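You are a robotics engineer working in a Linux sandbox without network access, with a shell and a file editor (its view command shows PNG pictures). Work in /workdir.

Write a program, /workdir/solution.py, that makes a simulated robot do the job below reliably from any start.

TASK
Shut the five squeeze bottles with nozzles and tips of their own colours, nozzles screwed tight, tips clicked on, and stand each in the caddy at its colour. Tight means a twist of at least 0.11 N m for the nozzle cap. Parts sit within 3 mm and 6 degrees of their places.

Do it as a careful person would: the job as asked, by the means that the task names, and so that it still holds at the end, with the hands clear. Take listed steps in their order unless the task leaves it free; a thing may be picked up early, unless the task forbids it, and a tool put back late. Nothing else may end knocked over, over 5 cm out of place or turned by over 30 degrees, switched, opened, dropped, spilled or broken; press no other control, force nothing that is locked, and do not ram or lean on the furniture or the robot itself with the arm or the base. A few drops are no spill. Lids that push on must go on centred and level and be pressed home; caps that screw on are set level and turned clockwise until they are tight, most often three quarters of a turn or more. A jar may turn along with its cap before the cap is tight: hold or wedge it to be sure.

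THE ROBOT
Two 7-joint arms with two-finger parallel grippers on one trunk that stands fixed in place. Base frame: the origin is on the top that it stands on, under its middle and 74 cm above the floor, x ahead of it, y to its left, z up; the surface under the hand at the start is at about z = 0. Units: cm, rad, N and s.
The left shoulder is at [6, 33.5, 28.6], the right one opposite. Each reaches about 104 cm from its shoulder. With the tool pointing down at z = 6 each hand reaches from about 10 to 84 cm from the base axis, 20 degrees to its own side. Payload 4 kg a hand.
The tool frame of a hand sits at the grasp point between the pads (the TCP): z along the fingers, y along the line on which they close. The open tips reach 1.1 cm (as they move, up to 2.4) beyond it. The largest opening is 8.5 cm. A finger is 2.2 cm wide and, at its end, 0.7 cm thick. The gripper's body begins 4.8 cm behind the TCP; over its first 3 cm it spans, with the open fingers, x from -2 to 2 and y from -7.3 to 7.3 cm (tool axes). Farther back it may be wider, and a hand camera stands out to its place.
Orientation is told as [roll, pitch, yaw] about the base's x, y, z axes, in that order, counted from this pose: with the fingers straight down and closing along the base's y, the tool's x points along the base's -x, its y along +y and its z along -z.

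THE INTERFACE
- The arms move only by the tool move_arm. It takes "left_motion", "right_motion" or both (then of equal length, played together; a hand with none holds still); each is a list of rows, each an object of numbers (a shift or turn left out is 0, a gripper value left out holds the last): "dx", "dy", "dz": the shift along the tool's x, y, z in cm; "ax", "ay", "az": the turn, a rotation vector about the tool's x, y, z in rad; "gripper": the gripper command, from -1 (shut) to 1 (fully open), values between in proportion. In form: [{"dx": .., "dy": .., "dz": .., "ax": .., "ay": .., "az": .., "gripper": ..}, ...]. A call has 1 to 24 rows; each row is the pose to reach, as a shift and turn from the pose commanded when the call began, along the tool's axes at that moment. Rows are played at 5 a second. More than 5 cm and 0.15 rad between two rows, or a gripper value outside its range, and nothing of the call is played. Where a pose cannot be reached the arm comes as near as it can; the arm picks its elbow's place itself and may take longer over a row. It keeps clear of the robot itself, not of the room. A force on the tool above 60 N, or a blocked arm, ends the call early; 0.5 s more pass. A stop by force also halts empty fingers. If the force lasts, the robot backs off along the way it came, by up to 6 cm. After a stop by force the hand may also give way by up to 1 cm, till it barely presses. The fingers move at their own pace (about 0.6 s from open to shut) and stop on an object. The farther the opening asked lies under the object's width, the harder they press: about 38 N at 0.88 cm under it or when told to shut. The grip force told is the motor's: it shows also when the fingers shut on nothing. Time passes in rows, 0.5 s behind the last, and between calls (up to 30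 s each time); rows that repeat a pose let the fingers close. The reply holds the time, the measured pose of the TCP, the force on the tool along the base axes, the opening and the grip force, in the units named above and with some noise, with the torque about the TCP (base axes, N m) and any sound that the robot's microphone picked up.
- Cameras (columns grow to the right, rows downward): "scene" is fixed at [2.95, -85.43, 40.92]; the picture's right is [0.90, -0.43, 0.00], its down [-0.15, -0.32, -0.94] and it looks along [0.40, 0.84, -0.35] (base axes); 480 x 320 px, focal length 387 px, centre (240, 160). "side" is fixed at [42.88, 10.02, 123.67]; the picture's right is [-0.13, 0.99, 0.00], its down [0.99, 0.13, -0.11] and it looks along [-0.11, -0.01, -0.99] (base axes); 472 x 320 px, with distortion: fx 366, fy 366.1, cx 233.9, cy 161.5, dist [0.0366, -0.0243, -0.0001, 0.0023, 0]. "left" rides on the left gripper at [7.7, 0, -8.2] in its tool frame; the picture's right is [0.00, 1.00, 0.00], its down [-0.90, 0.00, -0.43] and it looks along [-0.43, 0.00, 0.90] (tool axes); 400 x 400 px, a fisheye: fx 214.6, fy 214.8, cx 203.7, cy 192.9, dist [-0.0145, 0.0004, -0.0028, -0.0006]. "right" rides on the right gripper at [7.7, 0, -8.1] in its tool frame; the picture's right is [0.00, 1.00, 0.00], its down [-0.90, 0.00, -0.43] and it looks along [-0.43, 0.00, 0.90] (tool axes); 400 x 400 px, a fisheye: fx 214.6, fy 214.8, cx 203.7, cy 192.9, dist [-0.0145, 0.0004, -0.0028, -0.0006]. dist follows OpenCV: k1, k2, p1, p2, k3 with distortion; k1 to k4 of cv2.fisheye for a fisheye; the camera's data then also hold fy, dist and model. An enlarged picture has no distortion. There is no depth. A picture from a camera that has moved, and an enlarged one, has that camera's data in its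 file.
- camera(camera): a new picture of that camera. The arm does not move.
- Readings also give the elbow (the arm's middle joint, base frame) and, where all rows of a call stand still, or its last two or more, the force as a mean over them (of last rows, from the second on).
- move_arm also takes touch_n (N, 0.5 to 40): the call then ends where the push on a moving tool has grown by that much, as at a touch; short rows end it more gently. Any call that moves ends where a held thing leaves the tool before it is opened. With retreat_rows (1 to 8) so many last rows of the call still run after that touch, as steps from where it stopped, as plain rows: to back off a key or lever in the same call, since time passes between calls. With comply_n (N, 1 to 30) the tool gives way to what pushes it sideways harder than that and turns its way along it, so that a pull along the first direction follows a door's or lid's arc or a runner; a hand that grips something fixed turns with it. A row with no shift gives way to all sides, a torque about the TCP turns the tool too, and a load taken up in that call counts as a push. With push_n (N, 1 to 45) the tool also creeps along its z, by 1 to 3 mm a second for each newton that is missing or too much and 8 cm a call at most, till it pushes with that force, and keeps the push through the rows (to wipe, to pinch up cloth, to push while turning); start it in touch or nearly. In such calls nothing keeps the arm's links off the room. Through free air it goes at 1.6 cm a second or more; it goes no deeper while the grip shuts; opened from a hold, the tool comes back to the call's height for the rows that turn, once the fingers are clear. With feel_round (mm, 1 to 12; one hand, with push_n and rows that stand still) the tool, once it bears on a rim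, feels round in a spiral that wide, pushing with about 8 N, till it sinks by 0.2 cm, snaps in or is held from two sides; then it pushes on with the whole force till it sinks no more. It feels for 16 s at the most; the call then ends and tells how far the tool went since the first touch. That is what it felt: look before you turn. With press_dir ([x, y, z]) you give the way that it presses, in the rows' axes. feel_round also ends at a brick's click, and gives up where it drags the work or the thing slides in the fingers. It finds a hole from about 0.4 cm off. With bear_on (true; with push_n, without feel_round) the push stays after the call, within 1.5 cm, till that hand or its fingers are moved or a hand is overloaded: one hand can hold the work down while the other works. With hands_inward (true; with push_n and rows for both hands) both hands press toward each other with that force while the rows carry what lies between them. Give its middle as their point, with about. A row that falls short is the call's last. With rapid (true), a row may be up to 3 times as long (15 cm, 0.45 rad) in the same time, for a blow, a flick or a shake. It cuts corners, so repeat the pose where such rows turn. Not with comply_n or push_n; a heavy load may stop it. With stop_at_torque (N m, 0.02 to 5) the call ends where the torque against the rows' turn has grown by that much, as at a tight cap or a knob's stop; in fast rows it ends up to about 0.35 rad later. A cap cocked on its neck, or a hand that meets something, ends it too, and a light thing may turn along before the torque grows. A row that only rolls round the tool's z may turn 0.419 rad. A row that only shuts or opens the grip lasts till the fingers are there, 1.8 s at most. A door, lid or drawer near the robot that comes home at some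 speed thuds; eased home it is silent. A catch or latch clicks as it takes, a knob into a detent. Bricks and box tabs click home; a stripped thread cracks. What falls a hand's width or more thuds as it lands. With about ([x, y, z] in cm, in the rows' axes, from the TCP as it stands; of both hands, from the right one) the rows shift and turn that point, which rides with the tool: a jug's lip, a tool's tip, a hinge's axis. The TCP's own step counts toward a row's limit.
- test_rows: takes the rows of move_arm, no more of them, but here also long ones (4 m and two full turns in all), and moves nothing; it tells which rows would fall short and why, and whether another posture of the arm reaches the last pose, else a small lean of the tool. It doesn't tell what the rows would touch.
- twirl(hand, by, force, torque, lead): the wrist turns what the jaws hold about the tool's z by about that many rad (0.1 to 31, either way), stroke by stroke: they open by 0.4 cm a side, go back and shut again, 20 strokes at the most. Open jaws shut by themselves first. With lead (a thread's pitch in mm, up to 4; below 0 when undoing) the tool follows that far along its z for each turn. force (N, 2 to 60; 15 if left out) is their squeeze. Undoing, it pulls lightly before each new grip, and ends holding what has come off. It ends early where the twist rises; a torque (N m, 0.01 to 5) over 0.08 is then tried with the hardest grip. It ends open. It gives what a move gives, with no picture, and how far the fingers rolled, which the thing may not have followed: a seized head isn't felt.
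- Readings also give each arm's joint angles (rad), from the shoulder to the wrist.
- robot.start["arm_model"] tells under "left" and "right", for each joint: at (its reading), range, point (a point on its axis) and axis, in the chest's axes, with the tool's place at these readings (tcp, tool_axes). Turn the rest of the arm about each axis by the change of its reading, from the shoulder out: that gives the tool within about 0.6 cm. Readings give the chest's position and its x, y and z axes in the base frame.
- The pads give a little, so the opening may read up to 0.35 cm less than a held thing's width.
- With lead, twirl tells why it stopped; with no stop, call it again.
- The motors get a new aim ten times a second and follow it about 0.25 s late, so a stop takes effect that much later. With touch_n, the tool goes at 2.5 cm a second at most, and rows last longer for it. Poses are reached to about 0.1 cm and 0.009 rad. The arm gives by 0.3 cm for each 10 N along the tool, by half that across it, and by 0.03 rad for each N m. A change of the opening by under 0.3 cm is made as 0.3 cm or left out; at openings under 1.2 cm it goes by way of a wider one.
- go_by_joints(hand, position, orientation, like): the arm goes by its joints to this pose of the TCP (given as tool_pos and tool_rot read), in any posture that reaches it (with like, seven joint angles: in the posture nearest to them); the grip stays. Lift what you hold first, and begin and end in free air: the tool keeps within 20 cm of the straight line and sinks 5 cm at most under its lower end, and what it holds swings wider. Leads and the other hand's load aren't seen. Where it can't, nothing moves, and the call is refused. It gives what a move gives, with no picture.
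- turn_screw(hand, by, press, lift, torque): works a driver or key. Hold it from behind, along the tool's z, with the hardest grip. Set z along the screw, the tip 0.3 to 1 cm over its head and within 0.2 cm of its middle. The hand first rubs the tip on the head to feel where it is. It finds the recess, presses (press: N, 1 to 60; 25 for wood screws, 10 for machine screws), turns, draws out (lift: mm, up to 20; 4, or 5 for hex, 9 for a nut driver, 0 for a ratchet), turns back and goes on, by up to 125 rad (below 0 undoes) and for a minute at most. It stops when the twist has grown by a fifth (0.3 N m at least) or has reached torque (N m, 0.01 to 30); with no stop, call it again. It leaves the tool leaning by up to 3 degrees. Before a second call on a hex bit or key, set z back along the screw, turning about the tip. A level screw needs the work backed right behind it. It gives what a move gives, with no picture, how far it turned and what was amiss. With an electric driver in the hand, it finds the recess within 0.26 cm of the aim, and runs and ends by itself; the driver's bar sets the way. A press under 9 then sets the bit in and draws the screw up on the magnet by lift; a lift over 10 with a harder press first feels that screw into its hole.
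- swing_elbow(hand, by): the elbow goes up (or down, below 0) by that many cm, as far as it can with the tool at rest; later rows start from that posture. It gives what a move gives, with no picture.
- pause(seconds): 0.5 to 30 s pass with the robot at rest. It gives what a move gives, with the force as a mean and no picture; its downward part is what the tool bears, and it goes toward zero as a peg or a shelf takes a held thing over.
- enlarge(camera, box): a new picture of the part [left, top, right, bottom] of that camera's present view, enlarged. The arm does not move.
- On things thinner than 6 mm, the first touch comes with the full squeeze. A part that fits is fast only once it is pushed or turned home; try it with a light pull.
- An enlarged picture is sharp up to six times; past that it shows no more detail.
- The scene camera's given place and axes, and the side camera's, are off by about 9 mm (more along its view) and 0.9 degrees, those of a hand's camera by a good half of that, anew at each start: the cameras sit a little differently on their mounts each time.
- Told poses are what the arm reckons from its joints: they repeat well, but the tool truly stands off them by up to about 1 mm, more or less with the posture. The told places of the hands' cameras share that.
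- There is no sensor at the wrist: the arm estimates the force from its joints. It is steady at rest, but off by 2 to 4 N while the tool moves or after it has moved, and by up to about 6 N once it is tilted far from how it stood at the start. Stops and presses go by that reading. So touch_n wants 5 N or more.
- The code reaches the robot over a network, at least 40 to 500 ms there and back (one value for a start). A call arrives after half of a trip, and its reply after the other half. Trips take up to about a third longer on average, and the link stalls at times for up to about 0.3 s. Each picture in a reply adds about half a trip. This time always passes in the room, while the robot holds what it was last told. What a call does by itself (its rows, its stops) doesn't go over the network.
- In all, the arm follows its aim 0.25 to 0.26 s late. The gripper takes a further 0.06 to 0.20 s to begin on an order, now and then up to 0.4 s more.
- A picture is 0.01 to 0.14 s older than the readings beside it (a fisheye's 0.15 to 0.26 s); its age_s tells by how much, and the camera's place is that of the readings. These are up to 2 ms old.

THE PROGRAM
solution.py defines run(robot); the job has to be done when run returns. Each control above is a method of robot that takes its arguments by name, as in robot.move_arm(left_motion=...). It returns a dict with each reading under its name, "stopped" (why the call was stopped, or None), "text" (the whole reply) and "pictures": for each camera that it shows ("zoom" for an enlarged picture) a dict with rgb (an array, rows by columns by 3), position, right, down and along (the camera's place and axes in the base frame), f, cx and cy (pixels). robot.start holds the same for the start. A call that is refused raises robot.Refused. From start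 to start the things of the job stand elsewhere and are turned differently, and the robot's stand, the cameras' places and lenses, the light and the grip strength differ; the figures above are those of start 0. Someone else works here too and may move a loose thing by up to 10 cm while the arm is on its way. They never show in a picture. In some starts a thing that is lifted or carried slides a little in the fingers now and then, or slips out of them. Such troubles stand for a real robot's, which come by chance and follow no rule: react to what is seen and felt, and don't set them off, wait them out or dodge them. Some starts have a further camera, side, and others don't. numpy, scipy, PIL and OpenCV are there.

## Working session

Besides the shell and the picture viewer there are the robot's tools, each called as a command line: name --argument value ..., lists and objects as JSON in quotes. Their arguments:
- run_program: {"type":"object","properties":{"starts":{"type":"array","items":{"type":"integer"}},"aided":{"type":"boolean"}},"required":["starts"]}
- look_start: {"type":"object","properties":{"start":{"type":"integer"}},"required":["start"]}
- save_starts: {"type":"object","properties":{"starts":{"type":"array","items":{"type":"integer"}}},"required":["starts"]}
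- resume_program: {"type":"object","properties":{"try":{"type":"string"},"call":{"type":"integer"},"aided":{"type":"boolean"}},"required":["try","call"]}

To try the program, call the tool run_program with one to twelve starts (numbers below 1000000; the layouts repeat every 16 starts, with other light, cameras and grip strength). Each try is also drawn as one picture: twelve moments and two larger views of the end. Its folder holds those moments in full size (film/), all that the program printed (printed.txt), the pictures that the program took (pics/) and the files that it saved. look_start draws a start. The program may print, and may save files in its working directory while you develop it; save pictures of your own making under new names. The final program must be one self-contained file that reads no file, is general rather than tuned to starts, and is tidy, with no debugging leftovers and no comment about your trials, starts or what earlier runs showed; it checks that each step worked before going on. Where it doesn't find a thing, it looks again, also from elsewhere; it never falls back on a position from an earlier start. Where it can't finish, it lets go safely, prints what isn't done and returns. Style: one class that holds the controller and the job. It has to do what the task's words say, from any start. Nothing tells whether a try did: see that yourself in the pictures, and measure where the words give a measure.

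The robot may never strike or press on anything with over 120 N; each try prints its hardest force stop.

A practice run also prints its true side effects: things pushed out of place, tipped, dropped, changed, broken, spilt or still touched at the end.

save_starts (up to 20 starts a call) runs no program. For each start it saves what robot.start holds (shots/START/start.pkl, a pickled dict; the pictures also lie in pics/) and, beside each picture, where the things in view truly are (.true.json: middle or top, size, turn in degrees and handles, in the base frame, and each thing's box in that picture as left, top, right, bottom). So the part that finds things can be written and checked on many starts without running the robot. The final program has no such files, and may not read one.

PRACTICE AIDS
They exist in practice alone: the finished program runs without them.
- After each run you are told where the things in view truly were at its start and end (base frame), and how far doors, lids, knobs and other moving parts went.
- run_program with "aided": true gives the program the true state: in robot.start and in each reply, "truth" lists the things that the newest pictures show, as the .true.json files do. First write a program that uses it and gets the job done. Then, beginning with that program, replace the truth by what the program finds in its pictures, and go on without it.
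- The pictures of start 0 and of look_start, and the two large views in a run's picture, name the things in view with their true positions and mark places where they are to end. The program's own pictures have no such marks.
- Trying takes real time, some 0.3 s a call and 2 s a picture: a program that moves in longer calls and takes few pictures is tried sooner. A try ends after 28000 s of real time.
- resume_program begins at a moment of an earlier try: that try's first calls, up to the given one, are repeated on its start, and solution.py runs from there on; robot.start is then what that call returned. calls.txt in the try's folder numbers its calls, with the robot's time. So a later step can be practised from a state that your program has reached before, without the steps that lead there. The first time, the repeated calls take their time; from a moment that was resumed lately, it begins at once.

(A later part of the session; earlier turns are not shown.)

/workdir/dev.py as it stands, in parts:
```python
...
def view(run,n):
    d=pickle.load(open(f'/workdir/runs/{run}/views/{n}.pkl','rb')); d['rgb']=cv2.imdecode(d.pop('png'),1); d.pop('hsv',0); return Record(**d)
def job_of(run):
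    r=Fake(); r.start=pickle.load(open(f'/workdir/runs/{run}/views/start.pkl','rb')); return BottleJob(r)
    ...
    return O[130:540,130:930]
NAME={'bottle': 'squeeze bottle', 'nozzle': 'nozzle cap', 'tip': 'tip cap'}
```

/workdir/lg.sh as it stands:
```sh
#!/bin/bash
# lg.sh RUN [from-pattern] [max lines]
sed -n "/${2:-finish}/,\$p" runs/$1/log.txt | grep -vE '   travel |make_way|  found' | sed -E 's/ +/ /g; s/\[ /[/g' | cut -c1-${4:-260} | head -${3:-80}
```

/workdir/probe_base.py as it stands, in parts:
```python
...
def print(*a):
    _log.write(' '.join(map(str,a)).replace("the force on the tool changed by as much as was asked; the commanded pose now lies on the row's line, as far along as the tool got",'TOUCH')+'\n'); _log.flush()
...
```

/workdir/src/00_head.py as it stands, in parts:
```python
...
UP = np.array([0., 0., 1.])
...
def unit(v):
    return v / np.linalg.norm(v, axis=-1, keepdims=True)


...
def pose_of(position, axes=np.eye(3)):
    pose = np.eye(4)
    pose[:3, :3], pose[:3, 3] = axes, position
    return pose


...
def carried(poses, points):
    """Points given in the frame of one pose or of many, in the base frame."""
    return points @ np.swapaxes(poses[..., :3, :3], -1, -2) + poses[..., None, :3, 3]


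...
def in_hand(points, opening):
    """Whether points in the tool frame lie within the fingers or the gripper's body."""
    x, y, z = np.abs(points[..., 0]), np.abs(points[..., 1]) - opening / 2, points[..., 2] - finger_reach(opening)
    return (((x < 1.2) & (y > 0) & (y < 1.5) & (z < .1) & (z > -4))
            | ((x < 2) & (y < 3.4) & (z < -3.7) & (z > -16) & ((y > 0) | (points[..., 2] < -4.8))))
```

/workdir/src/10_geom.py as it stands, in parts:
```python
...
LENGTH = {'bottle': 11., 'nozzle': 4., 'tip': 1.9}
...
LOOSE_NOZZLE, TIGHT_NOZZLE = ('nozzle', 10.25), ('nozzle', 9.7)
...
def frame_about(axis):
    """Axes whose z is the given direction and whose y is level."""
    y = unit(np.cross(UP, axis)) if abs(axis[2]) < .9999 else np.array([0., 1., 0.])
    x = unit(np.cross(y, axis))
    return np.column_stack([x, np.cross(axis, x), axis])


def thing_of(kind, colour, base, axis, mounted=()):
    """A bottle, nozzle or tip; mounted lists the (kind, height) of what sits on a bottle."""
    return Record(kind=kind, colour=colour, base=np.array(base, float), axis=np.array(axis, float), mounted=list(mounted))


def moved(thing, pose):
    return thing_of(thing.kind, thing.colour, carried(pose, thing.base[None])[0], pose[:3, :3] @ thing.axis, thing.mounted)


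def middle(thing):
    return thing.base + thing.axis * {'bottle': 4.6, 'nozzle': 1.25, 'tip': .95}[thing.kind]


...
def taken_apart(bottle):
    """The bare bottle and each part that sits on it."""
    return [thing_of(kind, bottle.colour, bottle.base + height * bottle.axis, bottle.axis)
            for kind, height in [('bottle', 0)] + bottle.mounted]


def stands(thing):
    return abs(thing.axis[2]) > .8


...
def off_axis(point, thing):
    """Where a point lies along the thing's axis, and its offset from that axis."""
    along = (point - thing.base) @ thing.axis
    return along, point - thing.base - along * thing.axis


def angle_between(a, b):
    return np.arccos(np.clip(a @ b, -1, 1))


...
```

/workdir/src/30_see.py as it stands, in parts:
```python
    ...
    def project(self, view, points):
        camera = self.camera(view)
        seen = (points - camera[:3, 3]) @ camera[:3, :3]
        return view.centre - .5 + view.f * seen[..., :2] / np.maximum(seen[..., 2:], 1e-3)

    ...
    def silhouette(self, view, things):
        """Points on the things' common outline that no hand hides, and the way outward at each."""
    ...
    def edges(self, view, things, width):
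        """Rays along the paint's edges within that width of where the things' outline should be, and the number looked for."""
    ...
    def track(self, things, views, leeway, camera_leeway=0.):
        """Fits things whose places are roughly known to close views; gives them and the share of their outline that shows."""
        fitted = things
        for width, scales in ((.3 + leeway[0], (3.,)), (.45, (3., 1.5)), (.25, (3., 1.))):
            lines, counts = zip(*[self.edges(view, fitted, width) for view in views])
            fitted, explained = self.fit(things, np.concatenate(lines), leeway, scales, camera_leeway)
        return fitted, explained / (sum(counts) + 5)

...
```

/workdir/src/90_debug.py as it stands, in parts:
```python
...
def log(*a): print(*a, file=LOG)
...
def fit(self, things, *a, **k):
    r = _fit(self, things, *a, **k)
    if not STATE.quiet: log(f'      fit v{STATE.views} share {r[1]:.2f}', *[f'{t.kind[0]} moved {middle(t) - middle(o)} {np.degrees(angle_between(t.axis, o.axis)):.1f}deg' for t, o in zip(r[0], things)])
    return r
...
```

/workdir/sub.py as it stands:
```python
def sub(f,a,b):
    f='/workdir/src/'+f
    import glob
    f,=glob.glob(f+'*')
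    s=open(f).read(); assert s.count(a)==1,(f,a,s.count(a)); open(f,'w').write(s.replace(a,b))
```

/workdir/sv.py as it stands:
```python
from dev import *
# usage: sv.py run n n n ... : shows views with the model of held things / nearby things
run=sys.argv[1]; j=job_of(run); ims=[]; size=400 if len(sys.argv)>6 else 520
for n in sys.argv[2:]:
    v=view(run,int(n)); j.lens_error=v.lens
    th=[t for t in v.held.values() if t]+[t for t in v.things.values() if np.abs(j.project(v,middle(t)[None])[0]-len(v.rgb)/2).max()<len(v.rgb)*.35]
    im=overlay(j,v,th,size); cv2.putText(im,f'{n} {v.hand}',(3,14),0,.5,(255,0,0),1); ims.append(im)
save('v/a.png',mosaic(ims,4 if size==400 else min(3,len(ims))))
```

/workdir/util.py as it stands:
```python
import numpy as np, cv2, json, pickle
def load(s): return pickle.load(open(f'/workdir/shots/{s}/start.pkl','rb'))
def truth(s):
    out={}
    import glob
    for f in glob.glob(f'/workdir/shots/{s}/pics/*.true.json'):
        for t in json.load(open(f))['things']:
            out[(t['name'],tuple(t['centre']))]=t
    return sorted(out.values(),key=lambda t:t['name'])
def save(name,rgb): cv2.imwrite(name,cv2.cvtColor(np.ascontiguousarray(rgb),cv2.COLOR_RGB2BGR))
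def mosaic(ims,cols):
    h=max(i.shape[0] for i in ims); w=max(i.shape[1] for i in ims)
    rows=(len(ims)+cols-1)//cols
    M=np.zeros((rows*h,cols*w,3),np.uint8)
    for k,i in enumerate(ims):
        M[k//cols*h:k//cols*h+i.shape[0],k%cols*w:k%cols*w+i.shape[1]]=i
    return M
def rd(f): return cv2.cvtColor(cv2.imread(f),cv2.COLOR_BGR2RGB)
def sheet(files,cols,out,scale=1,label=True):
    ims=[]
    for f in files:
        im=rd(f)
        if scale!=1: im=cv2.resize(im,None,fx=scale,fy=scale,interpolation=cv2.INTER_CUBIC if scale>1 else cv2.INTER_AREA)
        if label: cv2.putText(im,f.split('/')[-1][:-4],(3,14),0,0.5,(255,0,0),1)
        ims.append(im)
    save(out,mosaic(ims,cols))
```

View /workdir/v/a.png

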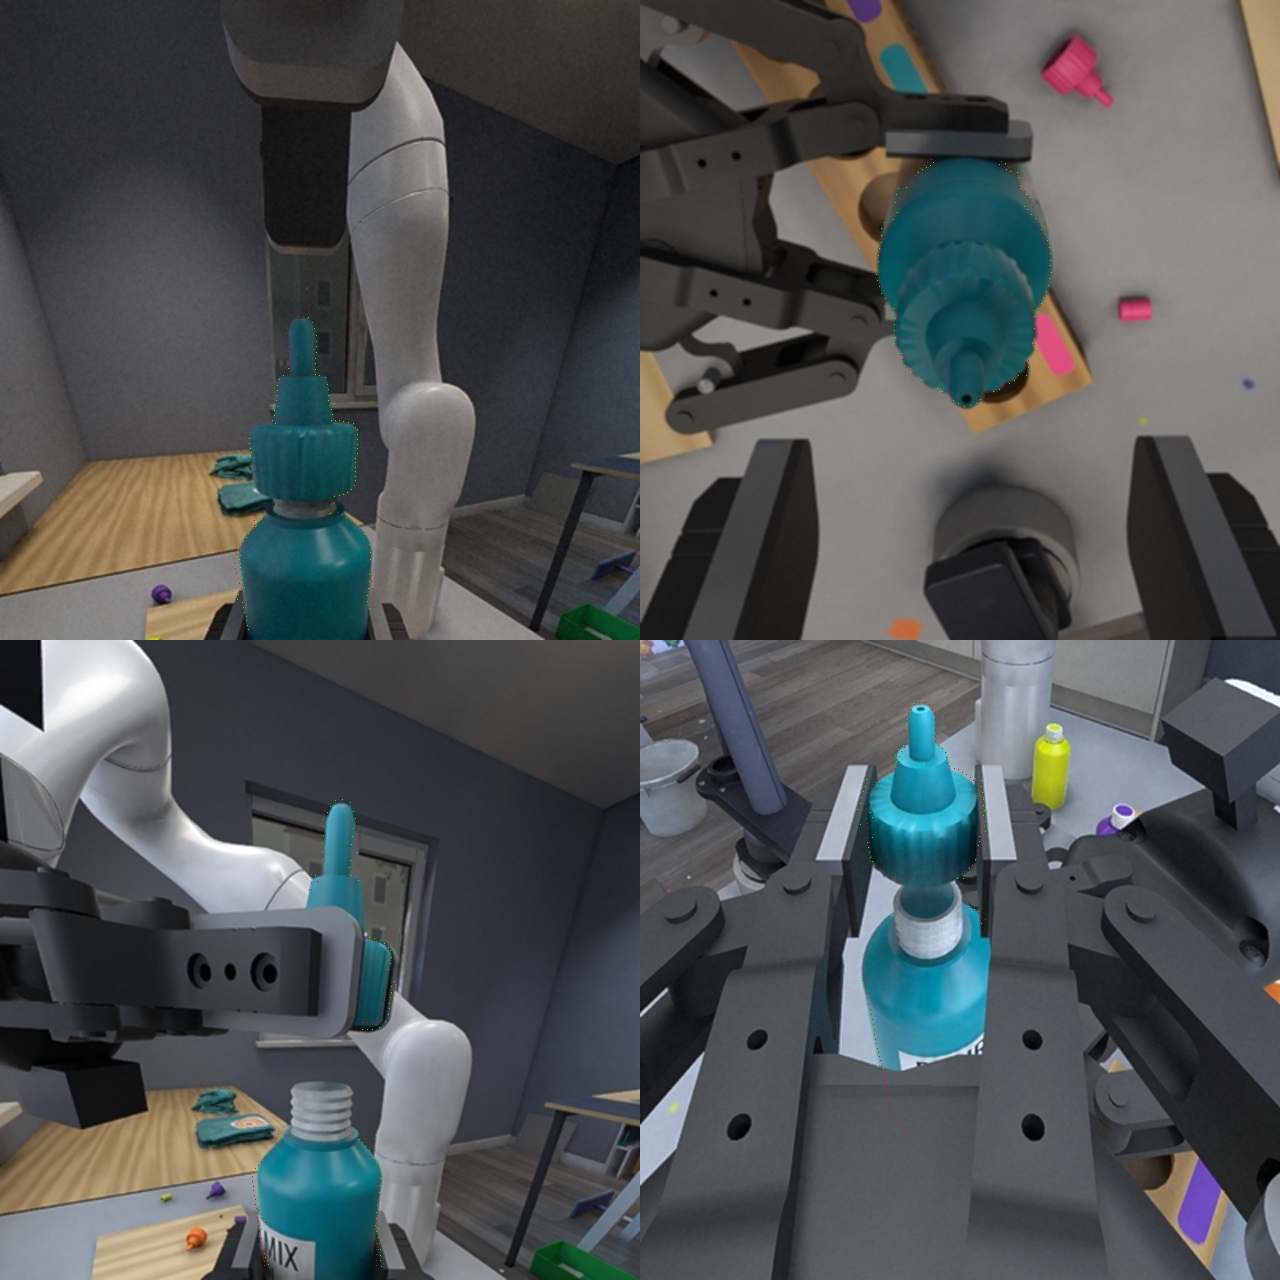

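```bash
cd /workdir && export OMP_NUM_THREADS=1 OPENBLAS_NUM_THREADS=1 && python - <<'E'
from sub import sub
sub('30','''    def fit(self, things, lines, leeway, scales, camera_leeway=0.):
        """Shifts and tilts the things into an outline; gives them and how many of its rays they explain.

        leeway tells how far (cm, rad) they are expected to lie off; camera_leeway, how far the cameras disagree.
        Blur swells or shrinks an outline by a pixel or so, which is fitted too.
        """
        frames = [frame_about(thing.axis)[:, :2] for thing in things]
        spread = np.r_[np.tile(np.repeat(leeway, (3, 2)), len(things)), [camera_leeway] * 3 * bool(camera_leeway), .6]
''','''    def fit(self, things, lines, leeways, scales, camera_leeway=0.):
        """Shifts and tilts the things into an outline; gives them and how many of its rays they explain.

        Each thing's leeway tells how far it is expected to lie off: across its axis, along it, and in tilt.
        camera_leeway tells how far the cameras disagree.  Blur swells or shrinks an outline, which is fitted too.
        """
        frames = [frame_about(thing.axis) for thing in things]
        spread = np.r_[np.repeat(leeways, (2, 1, 2), 1).ravel(), [camera_leeway] * 3 * bool(camera_leeway), .6]
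''')
sub('30','''unit(thing.axis + frame @ change[3:])), pose_of(change[:3]))''','''unit(frame @ [*change[3:], 1])), pose_of(frame @ change[:3]))''')
sub('30','def track(self, things, views, leeway,','def track(self, things, views, leeways,')
sub('30','((.3 + leeway[0], (3.,))','((.3 + np.max(leeways), (3.,))')
sub('30','np.concatenate(lines), leeway, scales','np.concatenate(lines), leeways, scales')
sub('30','outline, (1., .3), (8., 3.))','outline, [(1., 1., .3)], (8., 3.))')
sub('30','outline, (2., .03 if stands(way) else .15), (3., 1.))','outline, [(2., 2., .03 if stands(way) else .15)], (3., 1.))')
sub('35','leeway = .5, .01 if','leeway = .5, .5, .01 if')
sub('35','self.track([way], views, leeway)','self.track([way], views, [leeway])')
sub('40','[view], (.15, .1))','[view], [(.15, .2, .1)])')
E
cat > t24.py <<'E'
from dev import *
import re
for run in ('021_start5','021_start8','021_start0','021_start2'):
  j=job_of(run); L=open(f'runs/{run}/log.txt').read()
  pairs=[tuple(map(int,m)) for m in re.findall(r'look_with_both.*\[v(\d+), v(\d+)\]\]',L)]
  held=None; print(run)
  for ns in pairs:
    V=[view(run,n) for n in ns]; j.lens_error=V[0].lens
    if not V[0].held['left']: continue
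    T=V[0].hands[0][0]
    if held is None: held=moved(V[0].held['left'],np.linalg.inv(T))
    held.mounted=V[0].held['left'].mounted
    b=moved(held,T); ex=[V[0].held['right']] if V[0].held['right'] else []
    tb=min([u for u in V[1].truth if u['name']=='squeeze bottle'],key=lambda u:np.linalg.norm(u['centre']-middle(b)))
    tn=min([u for u in V[1].truth if u['name']=='nozzle cap'],key=lambda u:np.linalg.norm(u['centre']-middle(b)))
    ta=unit(np.subtract(tn['centre'],tb['centre'])) if b.mounted else UP
    th=taken_apart(b)+ex
    f,sh=j.track(th,V,[(.02,.3,.1)]+[(.4,.4,.1)]*(len(th)-1),.12)
    g,sh2=j.track([b]+ex,V,[(.02,.3,.1)]+[(.4,.4,.1)]*len(ex),.12)
    print(ns,tb['tilt'],'sep %.2f'%sh,f[0].axis[:2]-ta[:2],'mid',f[0].base+5.5*f[0].axis-tb['centre'],'noz',f[1].base+2*f[1].axis-tn['centre'],f[1].axis[:2]-ta[:2],'h %.2f true %.2f'%(off_axis(f[1].base,f[0])[0],np.linalg.norm(np.subtract(tn['centre'],tb['centre']))+3.5),'| rigid %.2f'%sh2,g[0].axis[:2]-ta[:2])
    held=moved(thing_of('bottle',b.colour,f[0].base,f[0].axis),np.linalg.inv(T))
E
python t24.py
```

```text
021_start5
(25, 26) 0 sep 0.67 [-0.   -0.03] mid [0.03 0.06 0.21] noz [-0.08  0.05  0.1 ] [ 0.06 -0.04] h 12.49 true 12.60 | rigid 0.67 [-0.   -0.03]
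(27, 28) 0 sep 0.70 [-0.   -0.02] mid [0.04 0.06 0.22] noz [-0.    0.01 -0.01] [-0.05  0.03] h 11.48 true 11.70 | rigid 0.70 [-0.   -0.02]
(29, 30) 0 sep 0.68 [ 0.   -0.03] mid [0.05 0.05 0.23] noz [-0.01 -0.05 -0.04] [-0.03 -0.01] h 11.54 true 11.80 | rigid 0.68 [ 0.   -0.03]
(31, 32) 1 sep 0.76 [-0.   -0.01] mid [ 0.01  0.06 -0.02] noz [-0.03  0.04 -0.12] [0.01 0.  ] h 10.20 true 10.30 | rigid 0.74 [-0.   -0.01]
(33, 34) 15 sep 0.78 [-0.01 -0.04] mid [-0.01  0.09 -0.19] noz [-0.11 -0.03 -0.04] [-0.05 -0.13] h 10.36 true 10.23 | rigid 0.78 [-0.01 -0.02]
021_start8
(25, 26) 1 sep 0.70 [ 0.04 -0.04] mid [0.02 0.03 0.17] noz [ 0.17 -0.12  0.13] [0.01 0.04] h 12.64 true 12.71 | rigid 0.70 [ 0.04 -0.04]
(27, 28) 1 sep 0.70 [ 0.04 -0.03] mid [0.02 0.04 0.18] noz [ 0.17 -0.07  0.16] [ 0.07 -0.07] h 11.50 true 11.51 | rigid 0.70 [ 0.04 -0.03]
(29, 30) 0 sep 0.68 [ 0.04 -0.03] mid [ 0.   -0.04  0.22] noz [ 0.1  -0.04  0.08] [ 0.04 -0.03] h 12.97 true 13.12 | rigid 0.68 [ 0.04 -0.03]
(31, 32) 0 sep 0.71 [ 0.03 -0.03] mid [-0.   -0.03  0.21] noz [ 0.1  -0.06  0.15] [ 0.08 -0.04] h 11.56 true 11.62 | rigid 0.71 [ 0.03 -0.03]
(33, 34) 0 sep 0.69 [ 0.05 -0.04] mid [ 0.01 -0.05  0.22] noz [ 0.1  -0.05  0.13] [ 0.06 -0.04] h 11.52 true 11.60 | rigid 0.69 [ 0.05 -0.04]
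(35, 36) 0 sep 0.71 [ 0.03 -0.03] mid [ 0.   -0.04  0.2 ] noz [ 0.02 -0.03  0.06] [ 0.04 -0.03] h 11.57 true 11.71 | rigid 0.71 [ 0.03 -0.03]
(37, 38) 0 sep 0.75 [ 0.01 -0.01] mid [-0.06  0.09  0.15] noz [-0.01 -0.02  0.  ] [-0.03 -0.08] h 10.16 true 10.30 | rigid 0.71 [ 0.01 -0.01]
(39, 40) 1 sep 0.79 [0.01 0.01] mid [-0.04 -0.09  0.29] noz [ 0.06 -0.06  0.27] [-0. -0.] h 9.59 true 9.60 | rigid 0.60 [0.03 0.01]
(44, 45) 1 sep 0.75 [ 0.03 -0.03] mid [-0.1  -0.13  0.19] noz [-0.01 -0.17  0.16] [0.01 0.  ] h 9.57 true 9.60 | rigid 0.73 [ 0.01 -0.  ]
(46, 47) 1 sep 0.76 [ 0.03 -0.04] mid [-0.09 -0.13  0.18] noz [ 0.02 -0.18  0.14] [0.01 0.01] h 9.56 true 9.60 | rigid 0.72 [ 0.01 -0.  ]
(48, 49) 2 sep 0.82 [0. 0.] mid [-0.01 -0.11  0.27] noz [-0.01 -0.1   0.28] [-0.02 -0.02] h 9.61 true 9.60 | rigid 0.80 [0. 0.]
021_start0
(25, 26) 0 sep 0.64 [0.03 0.02] mid [-0.07 -0.06  0.23] noz [-0.05  0.06  0.11] [-0.01 -0.  ] h 12.47 true 12.61 | rigid 0.64 [0.03 0.02]
(27, 28) 0 sep 0.69 [0.04 0.02] mid [-0.06 -0.06  0.19] noz [0.03 0.08 0.09] [ 0.01 -0.01] h 11.60 true 11.70 | rigid 0.69 [0.04 0.02]
(29, 30) 0 sep 0.70 [0.03 0.03] mid [-0.07 -0.05  0.17] noz [-0.03  0.06  0.08] [0.01 0.  ] h 11.51 true 11.60 | rigid 0.70 [0.03 0.03]
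(31, 32) 0 sep 0.74 [0.02 0.04] mid [-0.11  0.02  0.12] noz [-0.03  0.11  0.08] [0.02 0.  ] h 10.17 true 10.20 | rigid 0.69 [0.01 0.02]
(33, 34) 4 sep 0.80 [-0.01  0.02] mid [-0.11 -0.03  0.06] noz [-0.08  0.1   0.04] [0.02 0.02] h 9.70 true 9.71 | rigid 0.69 [0.01 0.03]
(35, 36) 4 sep 0.72 [0.05 0.01] mid [-0.06 -0.    0.24] noz [0.02 0.11 0.14] [0.01 0.01] h 9.62 true 9.71 | rigid 0.49 [0.03 0.01]
(37, 38) 11 sep 0.79 [-0.01  0.  ] mid [-0.08  0.06  0.09] noz [-0.04  0.14  0.09] [-0.   -0.01] h 9.71 true 9.70 | rigid 0.67 [0.01 0.01]
021_start2
(25, 26) 0 sep 0.69 [-0.02 -0.01] mid [0.06 0.07 0.07] noz [0.06 0.01 0.07] [-0.01  0.01] h 12.50 true 12.50 | rigid 0.69 [-0.02 -0.01]
(27, 28) 0 sep 0.72 [-0.02 -0.04] mid [0.05 0.04 0.08] noz [0.07 0.02 0.08] [0.04 0.01] h 11.50 true 11.50 | rigid 0.72 [-0.02 -0.04]
(29, 30) 0 sep 0.71 [-0.02 -0.02] mid [0.04 0.06 0.08] noz [0.07 0.07 0.11] [ 0.   -0.05] h 11.54 true 11.51 | rigid 0.71 [-0.02 -0.02]
(31, 32) 2 sep 0.79 [-0.01 -0.01] mid [0.03 0.08 0.  ] noz [ 0.03  0.02 -0.1 ] [ 0.   -0.01] h 10.20 true 10.30 | rigid 0.79 [ 0.   -0.01]
(33, 34) 0 sep 0.80 [0.03 0.01] mid [ 0.07 -0.02  0.15] noz [ 0.21 -0.04  0.15] [ 0.01 -0.01] h 9.60 true 9.60 | rigid 0.59 [0.04 0.01]
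(38, 39) 1 sep 0.76 [-0.01 -0.08] mid [ 0.02 -0.04  0.03] noz [0.18 0.03 0.08] [-0.02 -0.05] h 9.62 true 9.60 | rigid 0.69 [ 0.01 -0.01]
(40, 41) 1 sep 0.69 [-0.   -0.09] mid [ 0.03 -0.04 -0.06] noz [ 0.04 -0.31 -0.01] [-0.01 -0.06] h 9.65 true 9.60 | rigid 0.67 [-0.   -0.05]
(42, 43) 1 sep 0.73 [ 0.01 -0.09] mid [ 0.04 -0.04 -0.09] noz [ 0.11 -0.23 -0.04] [-0.03 -0.08] h 9.64 true 9.60 | rigid 0.67 [-0.   -0.06]
(44, 45) 1 sep 0.78 [-0.01 -0.12] mid [ 0.02 -0.07 -0.08] noz [ 0.13 -0.17 -0.02] [-0.04 -0.1 ] h 9.62 true 9.60 | rigid 0.67 [-0.02 -0.08]
(46, 47) 1 sep 0.77 [-0.    0.02] mid [ 0.05 -0.04 -0.06] noz [ 0.02 -0.02 -0.08] [-0.04 -0.08] h 9.59 true 9.60 | rigid 0.72 [-0.    0.01]
```

```bash
cd /workdir && export OMP_NUM_THREADS=1 OPENBLAS_NUM_THREADS=1 && ./lg.sh 021_start2 'tip, 12' 60 400 | grep -v File | head -48; python sv.py 021_start2 38 39 40 41 44 45 46 47
```

```text
323s #195 mount [tip, 12.55], teal
323s #195 choose_grasp -> {hand=right pose=<[25.71 -17.85 3.7 ] x[0.75 0.61 -0.26] z[-0.2 -0.16 -0.97]> width=1.30 cost=0.71 opening=2.90}
335s #202 examine -> t:teal [24.69 -18.81 1.55] [0.77 0.63 0. ] err [0.12 -0. -0.05] tilt 90
338s #205 examine -> t:teal [24.69 -18.8 1.55] [0.78 0.63 0. ] err [0.13 0. -0.05] tilt 90
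338s #205 choose_grasp -> {hand=right pose=<[25.84 -17.86 3.7 ] x[0.75 0.61 -0.26] z[-0.2 -0.16 -0.97]> width=1.30 cost=0.64 opening=2.90}
340s #206 feel -> 0.05
343s #207 close_on -> True
 fit v37 share 0.84 t moved [-0.04 -0.15 -0.11] 6.0deg
#213 !! go_by_joints was refused: it found no way there; nothing moved
#215 !! go_by_joints was refused: it found no way there; nothing moved
#217 !! go_by_joints was refused: it found no way there; nothing moved
#219 !! go_by_joints was refused: it found no way there; nothing moved
#221 !! go_by_joints was refused: it found no way there; nothing moved
#223 !! go_by_joints was refused: it found no way there; nothing moved
#225 !! go_by_joints was refused: it found no way there; nothing moved
#227 !! go_by_joints was refused: it found no way there; nothing moved
#229 !! go_by_joints was refused: it found no way there; nothing moved
#231 !! go_by_joints was refused: it found no way there; nothing moved
#233 !! go_by_joints was refused: it found no way there; nothing moved
#235 !! go_by_joints was refused: it found no way there; nothing moved
 fit v39 share 0.73 b moved [0.14 0.48 0.01] 3.2deg n moved [0.1 0.13 -0.11] 4.2deg t moved [0.19 -0.01 0.18] 5.0deg
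378s #240 look_with_both -> [[b:teal [31.04 -9.32 20.16] [0.02 -0.05 1. ] err [0.13 0.4 0.05] tilt 1, n:teal [31.14 -9.82 29.74] [-0.04 -0.06 1. ] err [0.17 0.07 0.04] tilt 1, t:teal [31.1 -10.02 35.4 ] [0.08 -0.04 1. ] err [0.07 0.04 0.05] tilt 6], [v38, v39]]
 fit v41 share 0.73 b moved [-0.11 -0.35 -0.09] 0.9deg n moved [-0.05 0.02 -0.16] 4.5deg t moved [0.08 -0.08 0.07] 3.8deg
383s #246 look_with_both -> [[b:teal [30.94 -9.6 20.07] [0.01 -0.07 1. ] err [0.01 0.03 -0.04] tilt 1, n:teal [31.23 -9.74 29.69] [-0.05 -0.1 0.99] err [0.23 0.06 -0.02] tilt 1, t:teal [31.06 -10.1 34.3 ] [-0.05 -0.12 0.99] err [0.12 -0.02 0.24] tilt 5], [v40, v41]]
 fit v43 share 0.74 b moved [0.04 -0.17 -0.03] 2.0deg n moved [0.07 0.38 -0.02] 2.5deg t moved [0.02 -0.03 0.03] 0.2deg
387s #251 look_with_both -> [[b:teal [31.04 -9.92 20.03] [-0. -0.04 1. ] err [0.04 -0.11 -0.08] tilt 1, n:teal [31.2 -9.89 29.72] [-0.03 -0.05 1. ] err [0.24 0. 0.02] tilt 1, t:teal [31. -10.23 34.29] [-0.04 -0.09 1. ] err [0.16 -0.01 0.24] tilt 3], [v42, v43]]
 fit v45 share 0.78 b moved [-0.04 0.16 0.03] 4.5deg n moved [0.1 0.33 0.01] 1.4deg t moved [-0.01 0.03 -0.03] 1.3deg
394s #259 look_with_both -> [[b:teal [31.04 -9.4 20.09] [-0.01 -0.11 0.99] err [-0.01 -0.03 -0.05] tilt 1, n:teal [31.15 -9.96 29.73] [-0.01 -0.01 1. ] err [0.22 0.01 0.03] tilt 1, t:teal [31.1 -10.18 34.2 ] [-0.02 -0.03 1. ] err [0.18 -0.01 0.15] tilt 1], [v44, v45]]
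399s #265 feel -> 0.34
406s #268 set_aside 
 fit v47 share 0.78 b moved [0.51 -0.03 -0.01] 10.1deg n moved [0.14 0.66 -0.1 ] 2.4deg t moved [0.12 0.91 0.04] 6.2deg
412s #272 look_with_both -> [[b:teal [32.18 -9.93 19.89] [-0.14 0. 0.99] err [0.39 -0.02 -0.07] tilt 1, n:teal [31.13 -9.86 29.41] [-0.03 -0.08 1. ] err [0.08 -0.01 -0.1 ] tilt 1, t:teal [31.09 -9.99 32.38] [-0.04 -0.01 1. ] err [0.15 0. -0.07] tilt 1], [v46, v47]]
!! SETBACK the teal tip is not on the bottle
415s #276 recover 
418s #278 mount [tip, 12.55], teal
418s #278 search [tip, teal]
 lost ('tip', 'teal')
442s #302 survey 
 lost ('tip', 'teal')
!! SETBACK the teal tip was not found
Traceback (most recent call last):
```

View /workdir/v/a.png

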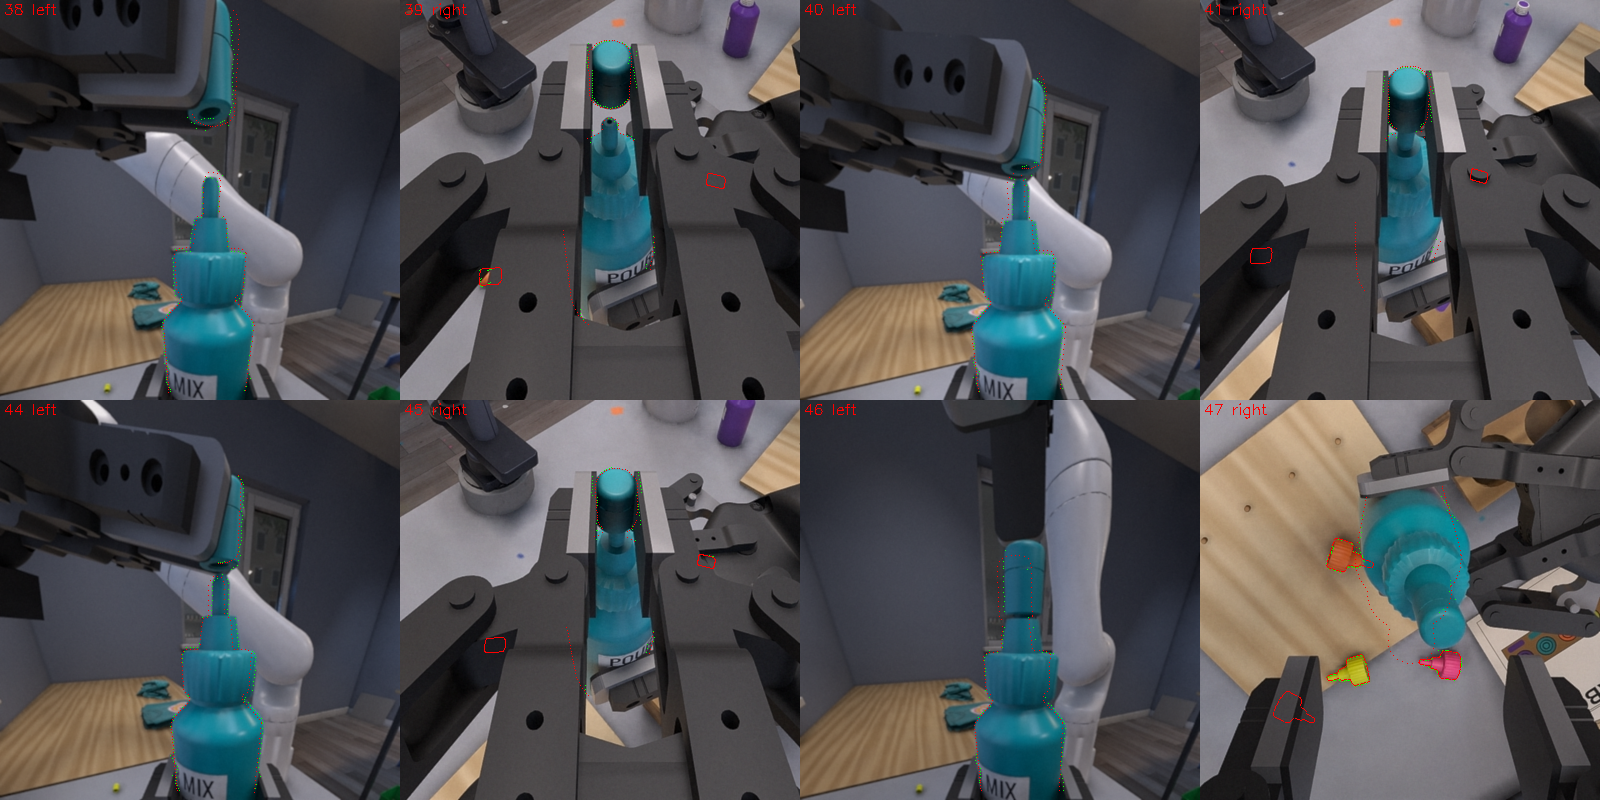

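```bash
cd /workdir && export OMP_NUM_THREADS=1 OPENBLAS_NUM_THREADS=1 && python - <<'E'
from sub import sub
sub('30','''        sight = (points - .1 * outward)[:, None] + np.arange(.3, 9, .25)[:, None] * unit(eye - points)[:, None]
        for tool, opening in view.hands:
            free &= ~in_hand(carried(np.linalg.inv(tool), sight), opening).any(1)
''','''        far = np.arange(.3, np.linalg.norm(eye - points, axis=1).min() - 3, .25)[:, None]
        for aside in (-.1, np.interp(far, [1, 3], [-.1, .25])):
            sight = points[:, None] + aside * outward[:, None] + far * unit(eye - points)[:, None]
            for tool, opening in view.hands:
                free &= ~in_hand(carried(np.linalg.inv(tool), sight), opening).any(1)
''')
sub('10',"('nozzle', 10.25), ('nozzle', 9.7)","('nozzle', 10.25), ('nozzle', 9.65)")
sub('10','''def taken_apart(bottle):
    """The bare bottle and each part that sits on it."""
    return [thing_of(kind, bottle.colour, bottle.base + height * bottle.axis, bottle.axis)
            for kind, height in [('bottle', 0)] + bottle.mounted]
''','''def taken_apart(bottle):
    """The bottle without its topmost part, and that part."""
    *rest, (kind, height) = bottle.mounted
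    return [thing_of('bottle', bottle.colour, bottle.base, bottle.axis, rest),
            thing_of(kind, bottle.colour, bottle.base + height * bottle.axis, bottle.axis)]
''')
E
cat > t24.py <<'E'
from dev import *
import re
for run in ('021_start5','021_start8','021_start0','021_start2'):
  j=job_of(run); L=open(f'runs/{run}/log.txt').read()
  pairs=[tuple(map(int,m)) for m in re.findall(r'look_with_both.*\[v(\d+), v(\d+)\]\]',L)]
  held=None; print(run)
  for ns in pairs:
    V=[view(run,n) for n in ns]; j.lens_error=V[0].lens
    if not V[0].held['left']: continue
    T=V[0].hands[0][0]
    if held is None: held=moved(V[0].held['left'],np.linalg.inv(T))
    held.mounted=[TIGHT_NOZZLE if m[1]==9.7 else m for m in V[0].held['left'].mounted]
    b=moved(held,T); ex=[V[0].held['right']] if V[0].held['right'] else []
    tr=lambda t: min([u for u in V[1].truth if u['name']==NAME[t.kind]],key=lambda u:np.linalg.norm(u['centre']-middle(t)))
    tb=tr(b); tn=tr(Record(kind='nozzle',base=b.base+10*UP,axis=UP))
    ta=unit(np.subtract(tn['centre'],tb['centre'])) if b.mounted else UP
    th=[b]+ex if ex else taken_apart(b)
    f,sh=j.track(th,V,[(.04,.3,.1),(.3,.4,.08)],.12)
    e0=f[0].base+5.5*f[0].axis-tb['centre']; e1=f[1].base+LENGTH[f[1].kind]/2*f[1].axis-tr(f[1])['centre']
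    top=(f[0].base+11.65*f[0].axis-tn['centre']) if b.mounted and (ex or len(b.mounted)>1) else f[0].base+11*f[0].axis-tb['centre']-5.5*ta
    print(ns,tb['tilt'],'%.2f'%sh,'tilt',f[0].axis[:2]-ta[:2],'mid',e0,f[1].kind[0],e1,'rel',e1-top,'h %.2f'%off_axis(f[1].base,f[0])[0],'deg %.0f'%np.degrees(angle_between(f[1].axis,UP)),tr(f[1])['tilt'])
    held=moved(thing_of('bottle',b.colour,f[0].base,f[0].axis),np.linalg.inv(T))
E
python t24.py
```

```text
021_start5
(25, 26) 0 0.67 tilt [-0.01 -0.02] mid [0.03 0.06 0.22] n [-0.1   0.07  0.11] rel [-0.08  0.13 -0.1 ] h 12.49 deg 4 1
(27, 28) 0 0.69 tilt [-0.   -0.03] mid [0.05 0.06 0.21] n [ 0.01  0.   -0.  ] rel [-0.03  0.09 -0.21] h 11.50 deg 3 4
(29, 30) 0 0.69 tilt [-0.01 -0.03] mid [0.06 0.05 0.23] n [-0.02 -0.05 -0.02] rel [-0.04  0.05 -0.25] h 11.55 deg 2 3
(31, 32) 1 0.76 tilt [-0.01 -0.02] mid [ 0.03  0.08 -0.01] n [-0.02  0.04 -0.12] rel [-0.01  0.07 -0.1 ] h 10.20 deg 1 1
(33, 34) 15 0.76 tilt [-0.   -0.04] mid [-0.02  0.11 -0.19] n [-0.15 -0.13 -0.02] rel [-0.11  0.    0.11] h 10.36 deg 1 15
021_start8
(25, 26) 1 0.69 tilt [ 0.04 -0.04] mid [0.01 0.03 0.2 ] n [ 0.16 -0.11  0.11] rel [-0.1   0.05 -0.08] h 12.59 deg 2 4
(27, 28) 1 0.69 tilt [ 0.03 -0.06] mid [-0.    0.01  0.18] n [ 0.17 -0.08  0.18] rel [-0.01  0.24  0.  ] h 11.51 deg 5 2
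(29, 30) 0 0.67 tilt [ 0.04 -0.04] mid [-0.   -0.04  0.24] n [ 0.08 -0.03  0.06] rel [-0.15  0.23 -0.17] h 12.95 deg 3 1
(31, 32) 0 0.69 tilt [ 0.02 -0.05] mid [-0.02 -0.06  0.2 ] n [ 0.11 -0.06  0.15] rel [-0.    0.27 -0.04] h 11.57 deg 5 2
(33, 34) 0 0.67 tilt [ 0.02 -0.06] mid [-0.01 -0.09  0.2 ] n [ 0.09 -0.05  0.13] rel [ 0.    0.38 -0.05] h 11.54 deg 4 1
(35, 36) 0 0.70 tilt [ 0.02 -0.06] mid [-0.02 -0.1   0.2 ] n [ 0.02 -0.05  0.09] rel [-0.06  0.38 -0.1 ] h 11.59 deg 3 1
(37, 38) 0 0.75 tilt [ 0.02 -0.  ] mid [-0.08  0.08  0.16] n [-0.01 -0.01  0.02] rel [-0.03 -0.08 -0.14] h 10.17 deg 5 0
(39, 40) 1 0.80 tilt [0.   0.01] mid [-0.05 -0.12  0.22] n [ 0.03 -0.07  0.22] rel [ 0.07 -0.01 -0.  ] h 9.60 deg 1 1
(44, 45) 1 0.74 tilt [0.01 0.  ] mid [-0.13 -0.14  0.15] t [-0.16 -0.03  0.14] rel [-0.13  0.11 -0.05] h 15.55 deg 1 4
(46, 47) 1 0.74 tilt [0.02 0.  ] mid [-0.12 -0.14  0.13] t [-0.1   0.02  0.19] rel [-0.08  0.15  0.01] h 14.21 deg 2 6
(48, 49) 2 0.83 tilt [0.   0.01] mid [-0.02 -0.12  0.23] t [-0.04 -0.16  0.24] rel [-0.05 -0.08 -0.04] h 12.56 deg 2 2
021_start0
(25, 26) 0 0.66 tilt [0.02 0.01] mid [-0.06 -0.05  0.23] n [-0.04  0.05  0.1 ] rel [-0.12  0.03 -0.13] h 12.46 deg 1 1
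(27, 28) 0 0.68 tilt [0.03 0.01] mid [-0.04 -0.04  0.18] n [0.03 0.07 0.09] rel [-0.12  0.05 -0.09] h 11.61 deg 1 1
(29, 30) 0 0.72 tilt [0.02 0.01] mid [-0.04 -0.03  0.18] n [-0.02  0.05  0.07] rel [-0.1   0.   -0.11] h 11.49 deg 1 1
(31, 32) 0 0.76 tilt [-0.    0.01] mid [-0.07  0.08  0.12] n [-0.03  0.11  0.07] rel [ 0.06 -0.04 -0.05] h 10.15 deg 1 0
(33, 34) 4 0.81 tilt [0.   0.02] mid [-0.07  0.03  0.19] n [-0.05  0.13  0.13] rel [ 0.01  0.   -0.06] h 9.66 deg 4 4
(35, 36) 4 0.77 tilt [0.03 0.01] mid [-0.06  0.05  0.23] n [-0.    0.12  0.12] rel [-0.12  0.03 -0.1 ] h 9.60 deg 4 4
(37, 38) 11 0.81 tilt [-0.01  0.01] mid [-0.04  0.09  0.13] n [-0.04  0.11  0.11] rel [ 0.04 -0.05 -0.01] h 9.68 deg 9 11
021_start2
(25, 26) 0 0.71 tilt [0.01 0.03] mid [0.04 0.06 0.08] n [0.06 0.01 0.07] rel [-0.04 -0.19 -0.  ] h 12.50 deg 1 1
(27, 28) 0 0.71 tilt [-0.   -0.01] mid [0.03 0.04 0.12] n [0.07 0.02 0.09] rel [ 0.06  0.06 -0.03] h 11.48 deg 3 2
(29, 30) 0 0.70 tilt [-0.   -0.02] mid [0.03 0.04 0.11] n [0.09 0.04 0.15] rel [0.06 0.1  0.04] h 11.55 deg 3 3
(31, 32) 2 0.80 tilt [ 0.01 -0.  ] mid [-0.    0.07  0.01] n [ 0.02  0.02 -0.09] rel [-0.04 -0.03 -0.1 ] h 10.20 deg 2 2
(33, 34) 0 0.83 tilt [0.03 0.01] mid [ 0.03 -0.06  0.07] n [ 0.17 -0.05  0.08] rel [-0.   -0.06  0.01] h 9.61 deg 1 0
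(38, 39) 1 0.72 tilt [ 0.02 -0.01] mid [0.01 0.01 0.02] t [0.06 0.03 0.06] rel [-0.05  0.05 -0.  ] h 15.30 deg 5 6
(40, 41) 1 0.69 tilt [ 0.02 -0.  ] mid [ 0.01  0.01 -0.07] t [0.08 0.   0.22] rel [-0.07  0.02  0.24] h 14.24 deg 6 5
(42, 43) 1 0.69 tilt [0.03 0.01] mid [ 0.03  0.01 -0.08] t [0.12 0.05 0.18] rel [-0.08 -0.04  0.22] h 14.21 deg 4 3
(44, 45) 1 0.72 tilt [0.02 0.  ] mid [ 0.04  0.01 -0.02] t [0.15 0.03 0.11] rel [-0.03 -0.    0.08] h 14.08 deg 2 1
(46, 47) 1 0.77 tilt [0.   0.02] mid [ 0.05 -0.05 -0.12] t [ 0.1   0.01 -0.02] rel [ 0.05 -0.07  0.05] h 12.65 deg 1 1
```

```bash
cd /workdir && export OMP_NUM_THREADS=1 OPENBLAS_NUM_THREADS=1 && cat > t25.py <<'E'
from dev import *
run='021_start8'; j=job_of(run); V=[view(run,n) for n in (35,36)]; j.lens_error=V[0].lens
b=view(run,25).held['left']; print(b.base,b.axis)
th=[b,V[0].held['right']]
f,sh=j.track(th,V,[(.04,.3,.1),(.3,.4,.08)],.12)
ims=[]
for v in V:
    im=cv2.resize(v.rgb,(800,800),interpolation=cv2.INTER_CUBIC)
    L,n=j.edges(v,f,.25)
    for P,c in ((L[:,:3]+10*L[:,3:6],(0,255,0)),(j.silhouette(v,f)[0],(255,0,0))):
        for p in ((j.project(v,P)+.5)*2).astype(int): cv2.circle(im,tuple(map(int,p)),1,c,-1)
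    ims.append(im)
save('v/a.png',mosaic(ims,2))
E
python t25.py
```

```text
[ 31.11 -10.18  20.12] [-0.01  0.03  1.  ]
```

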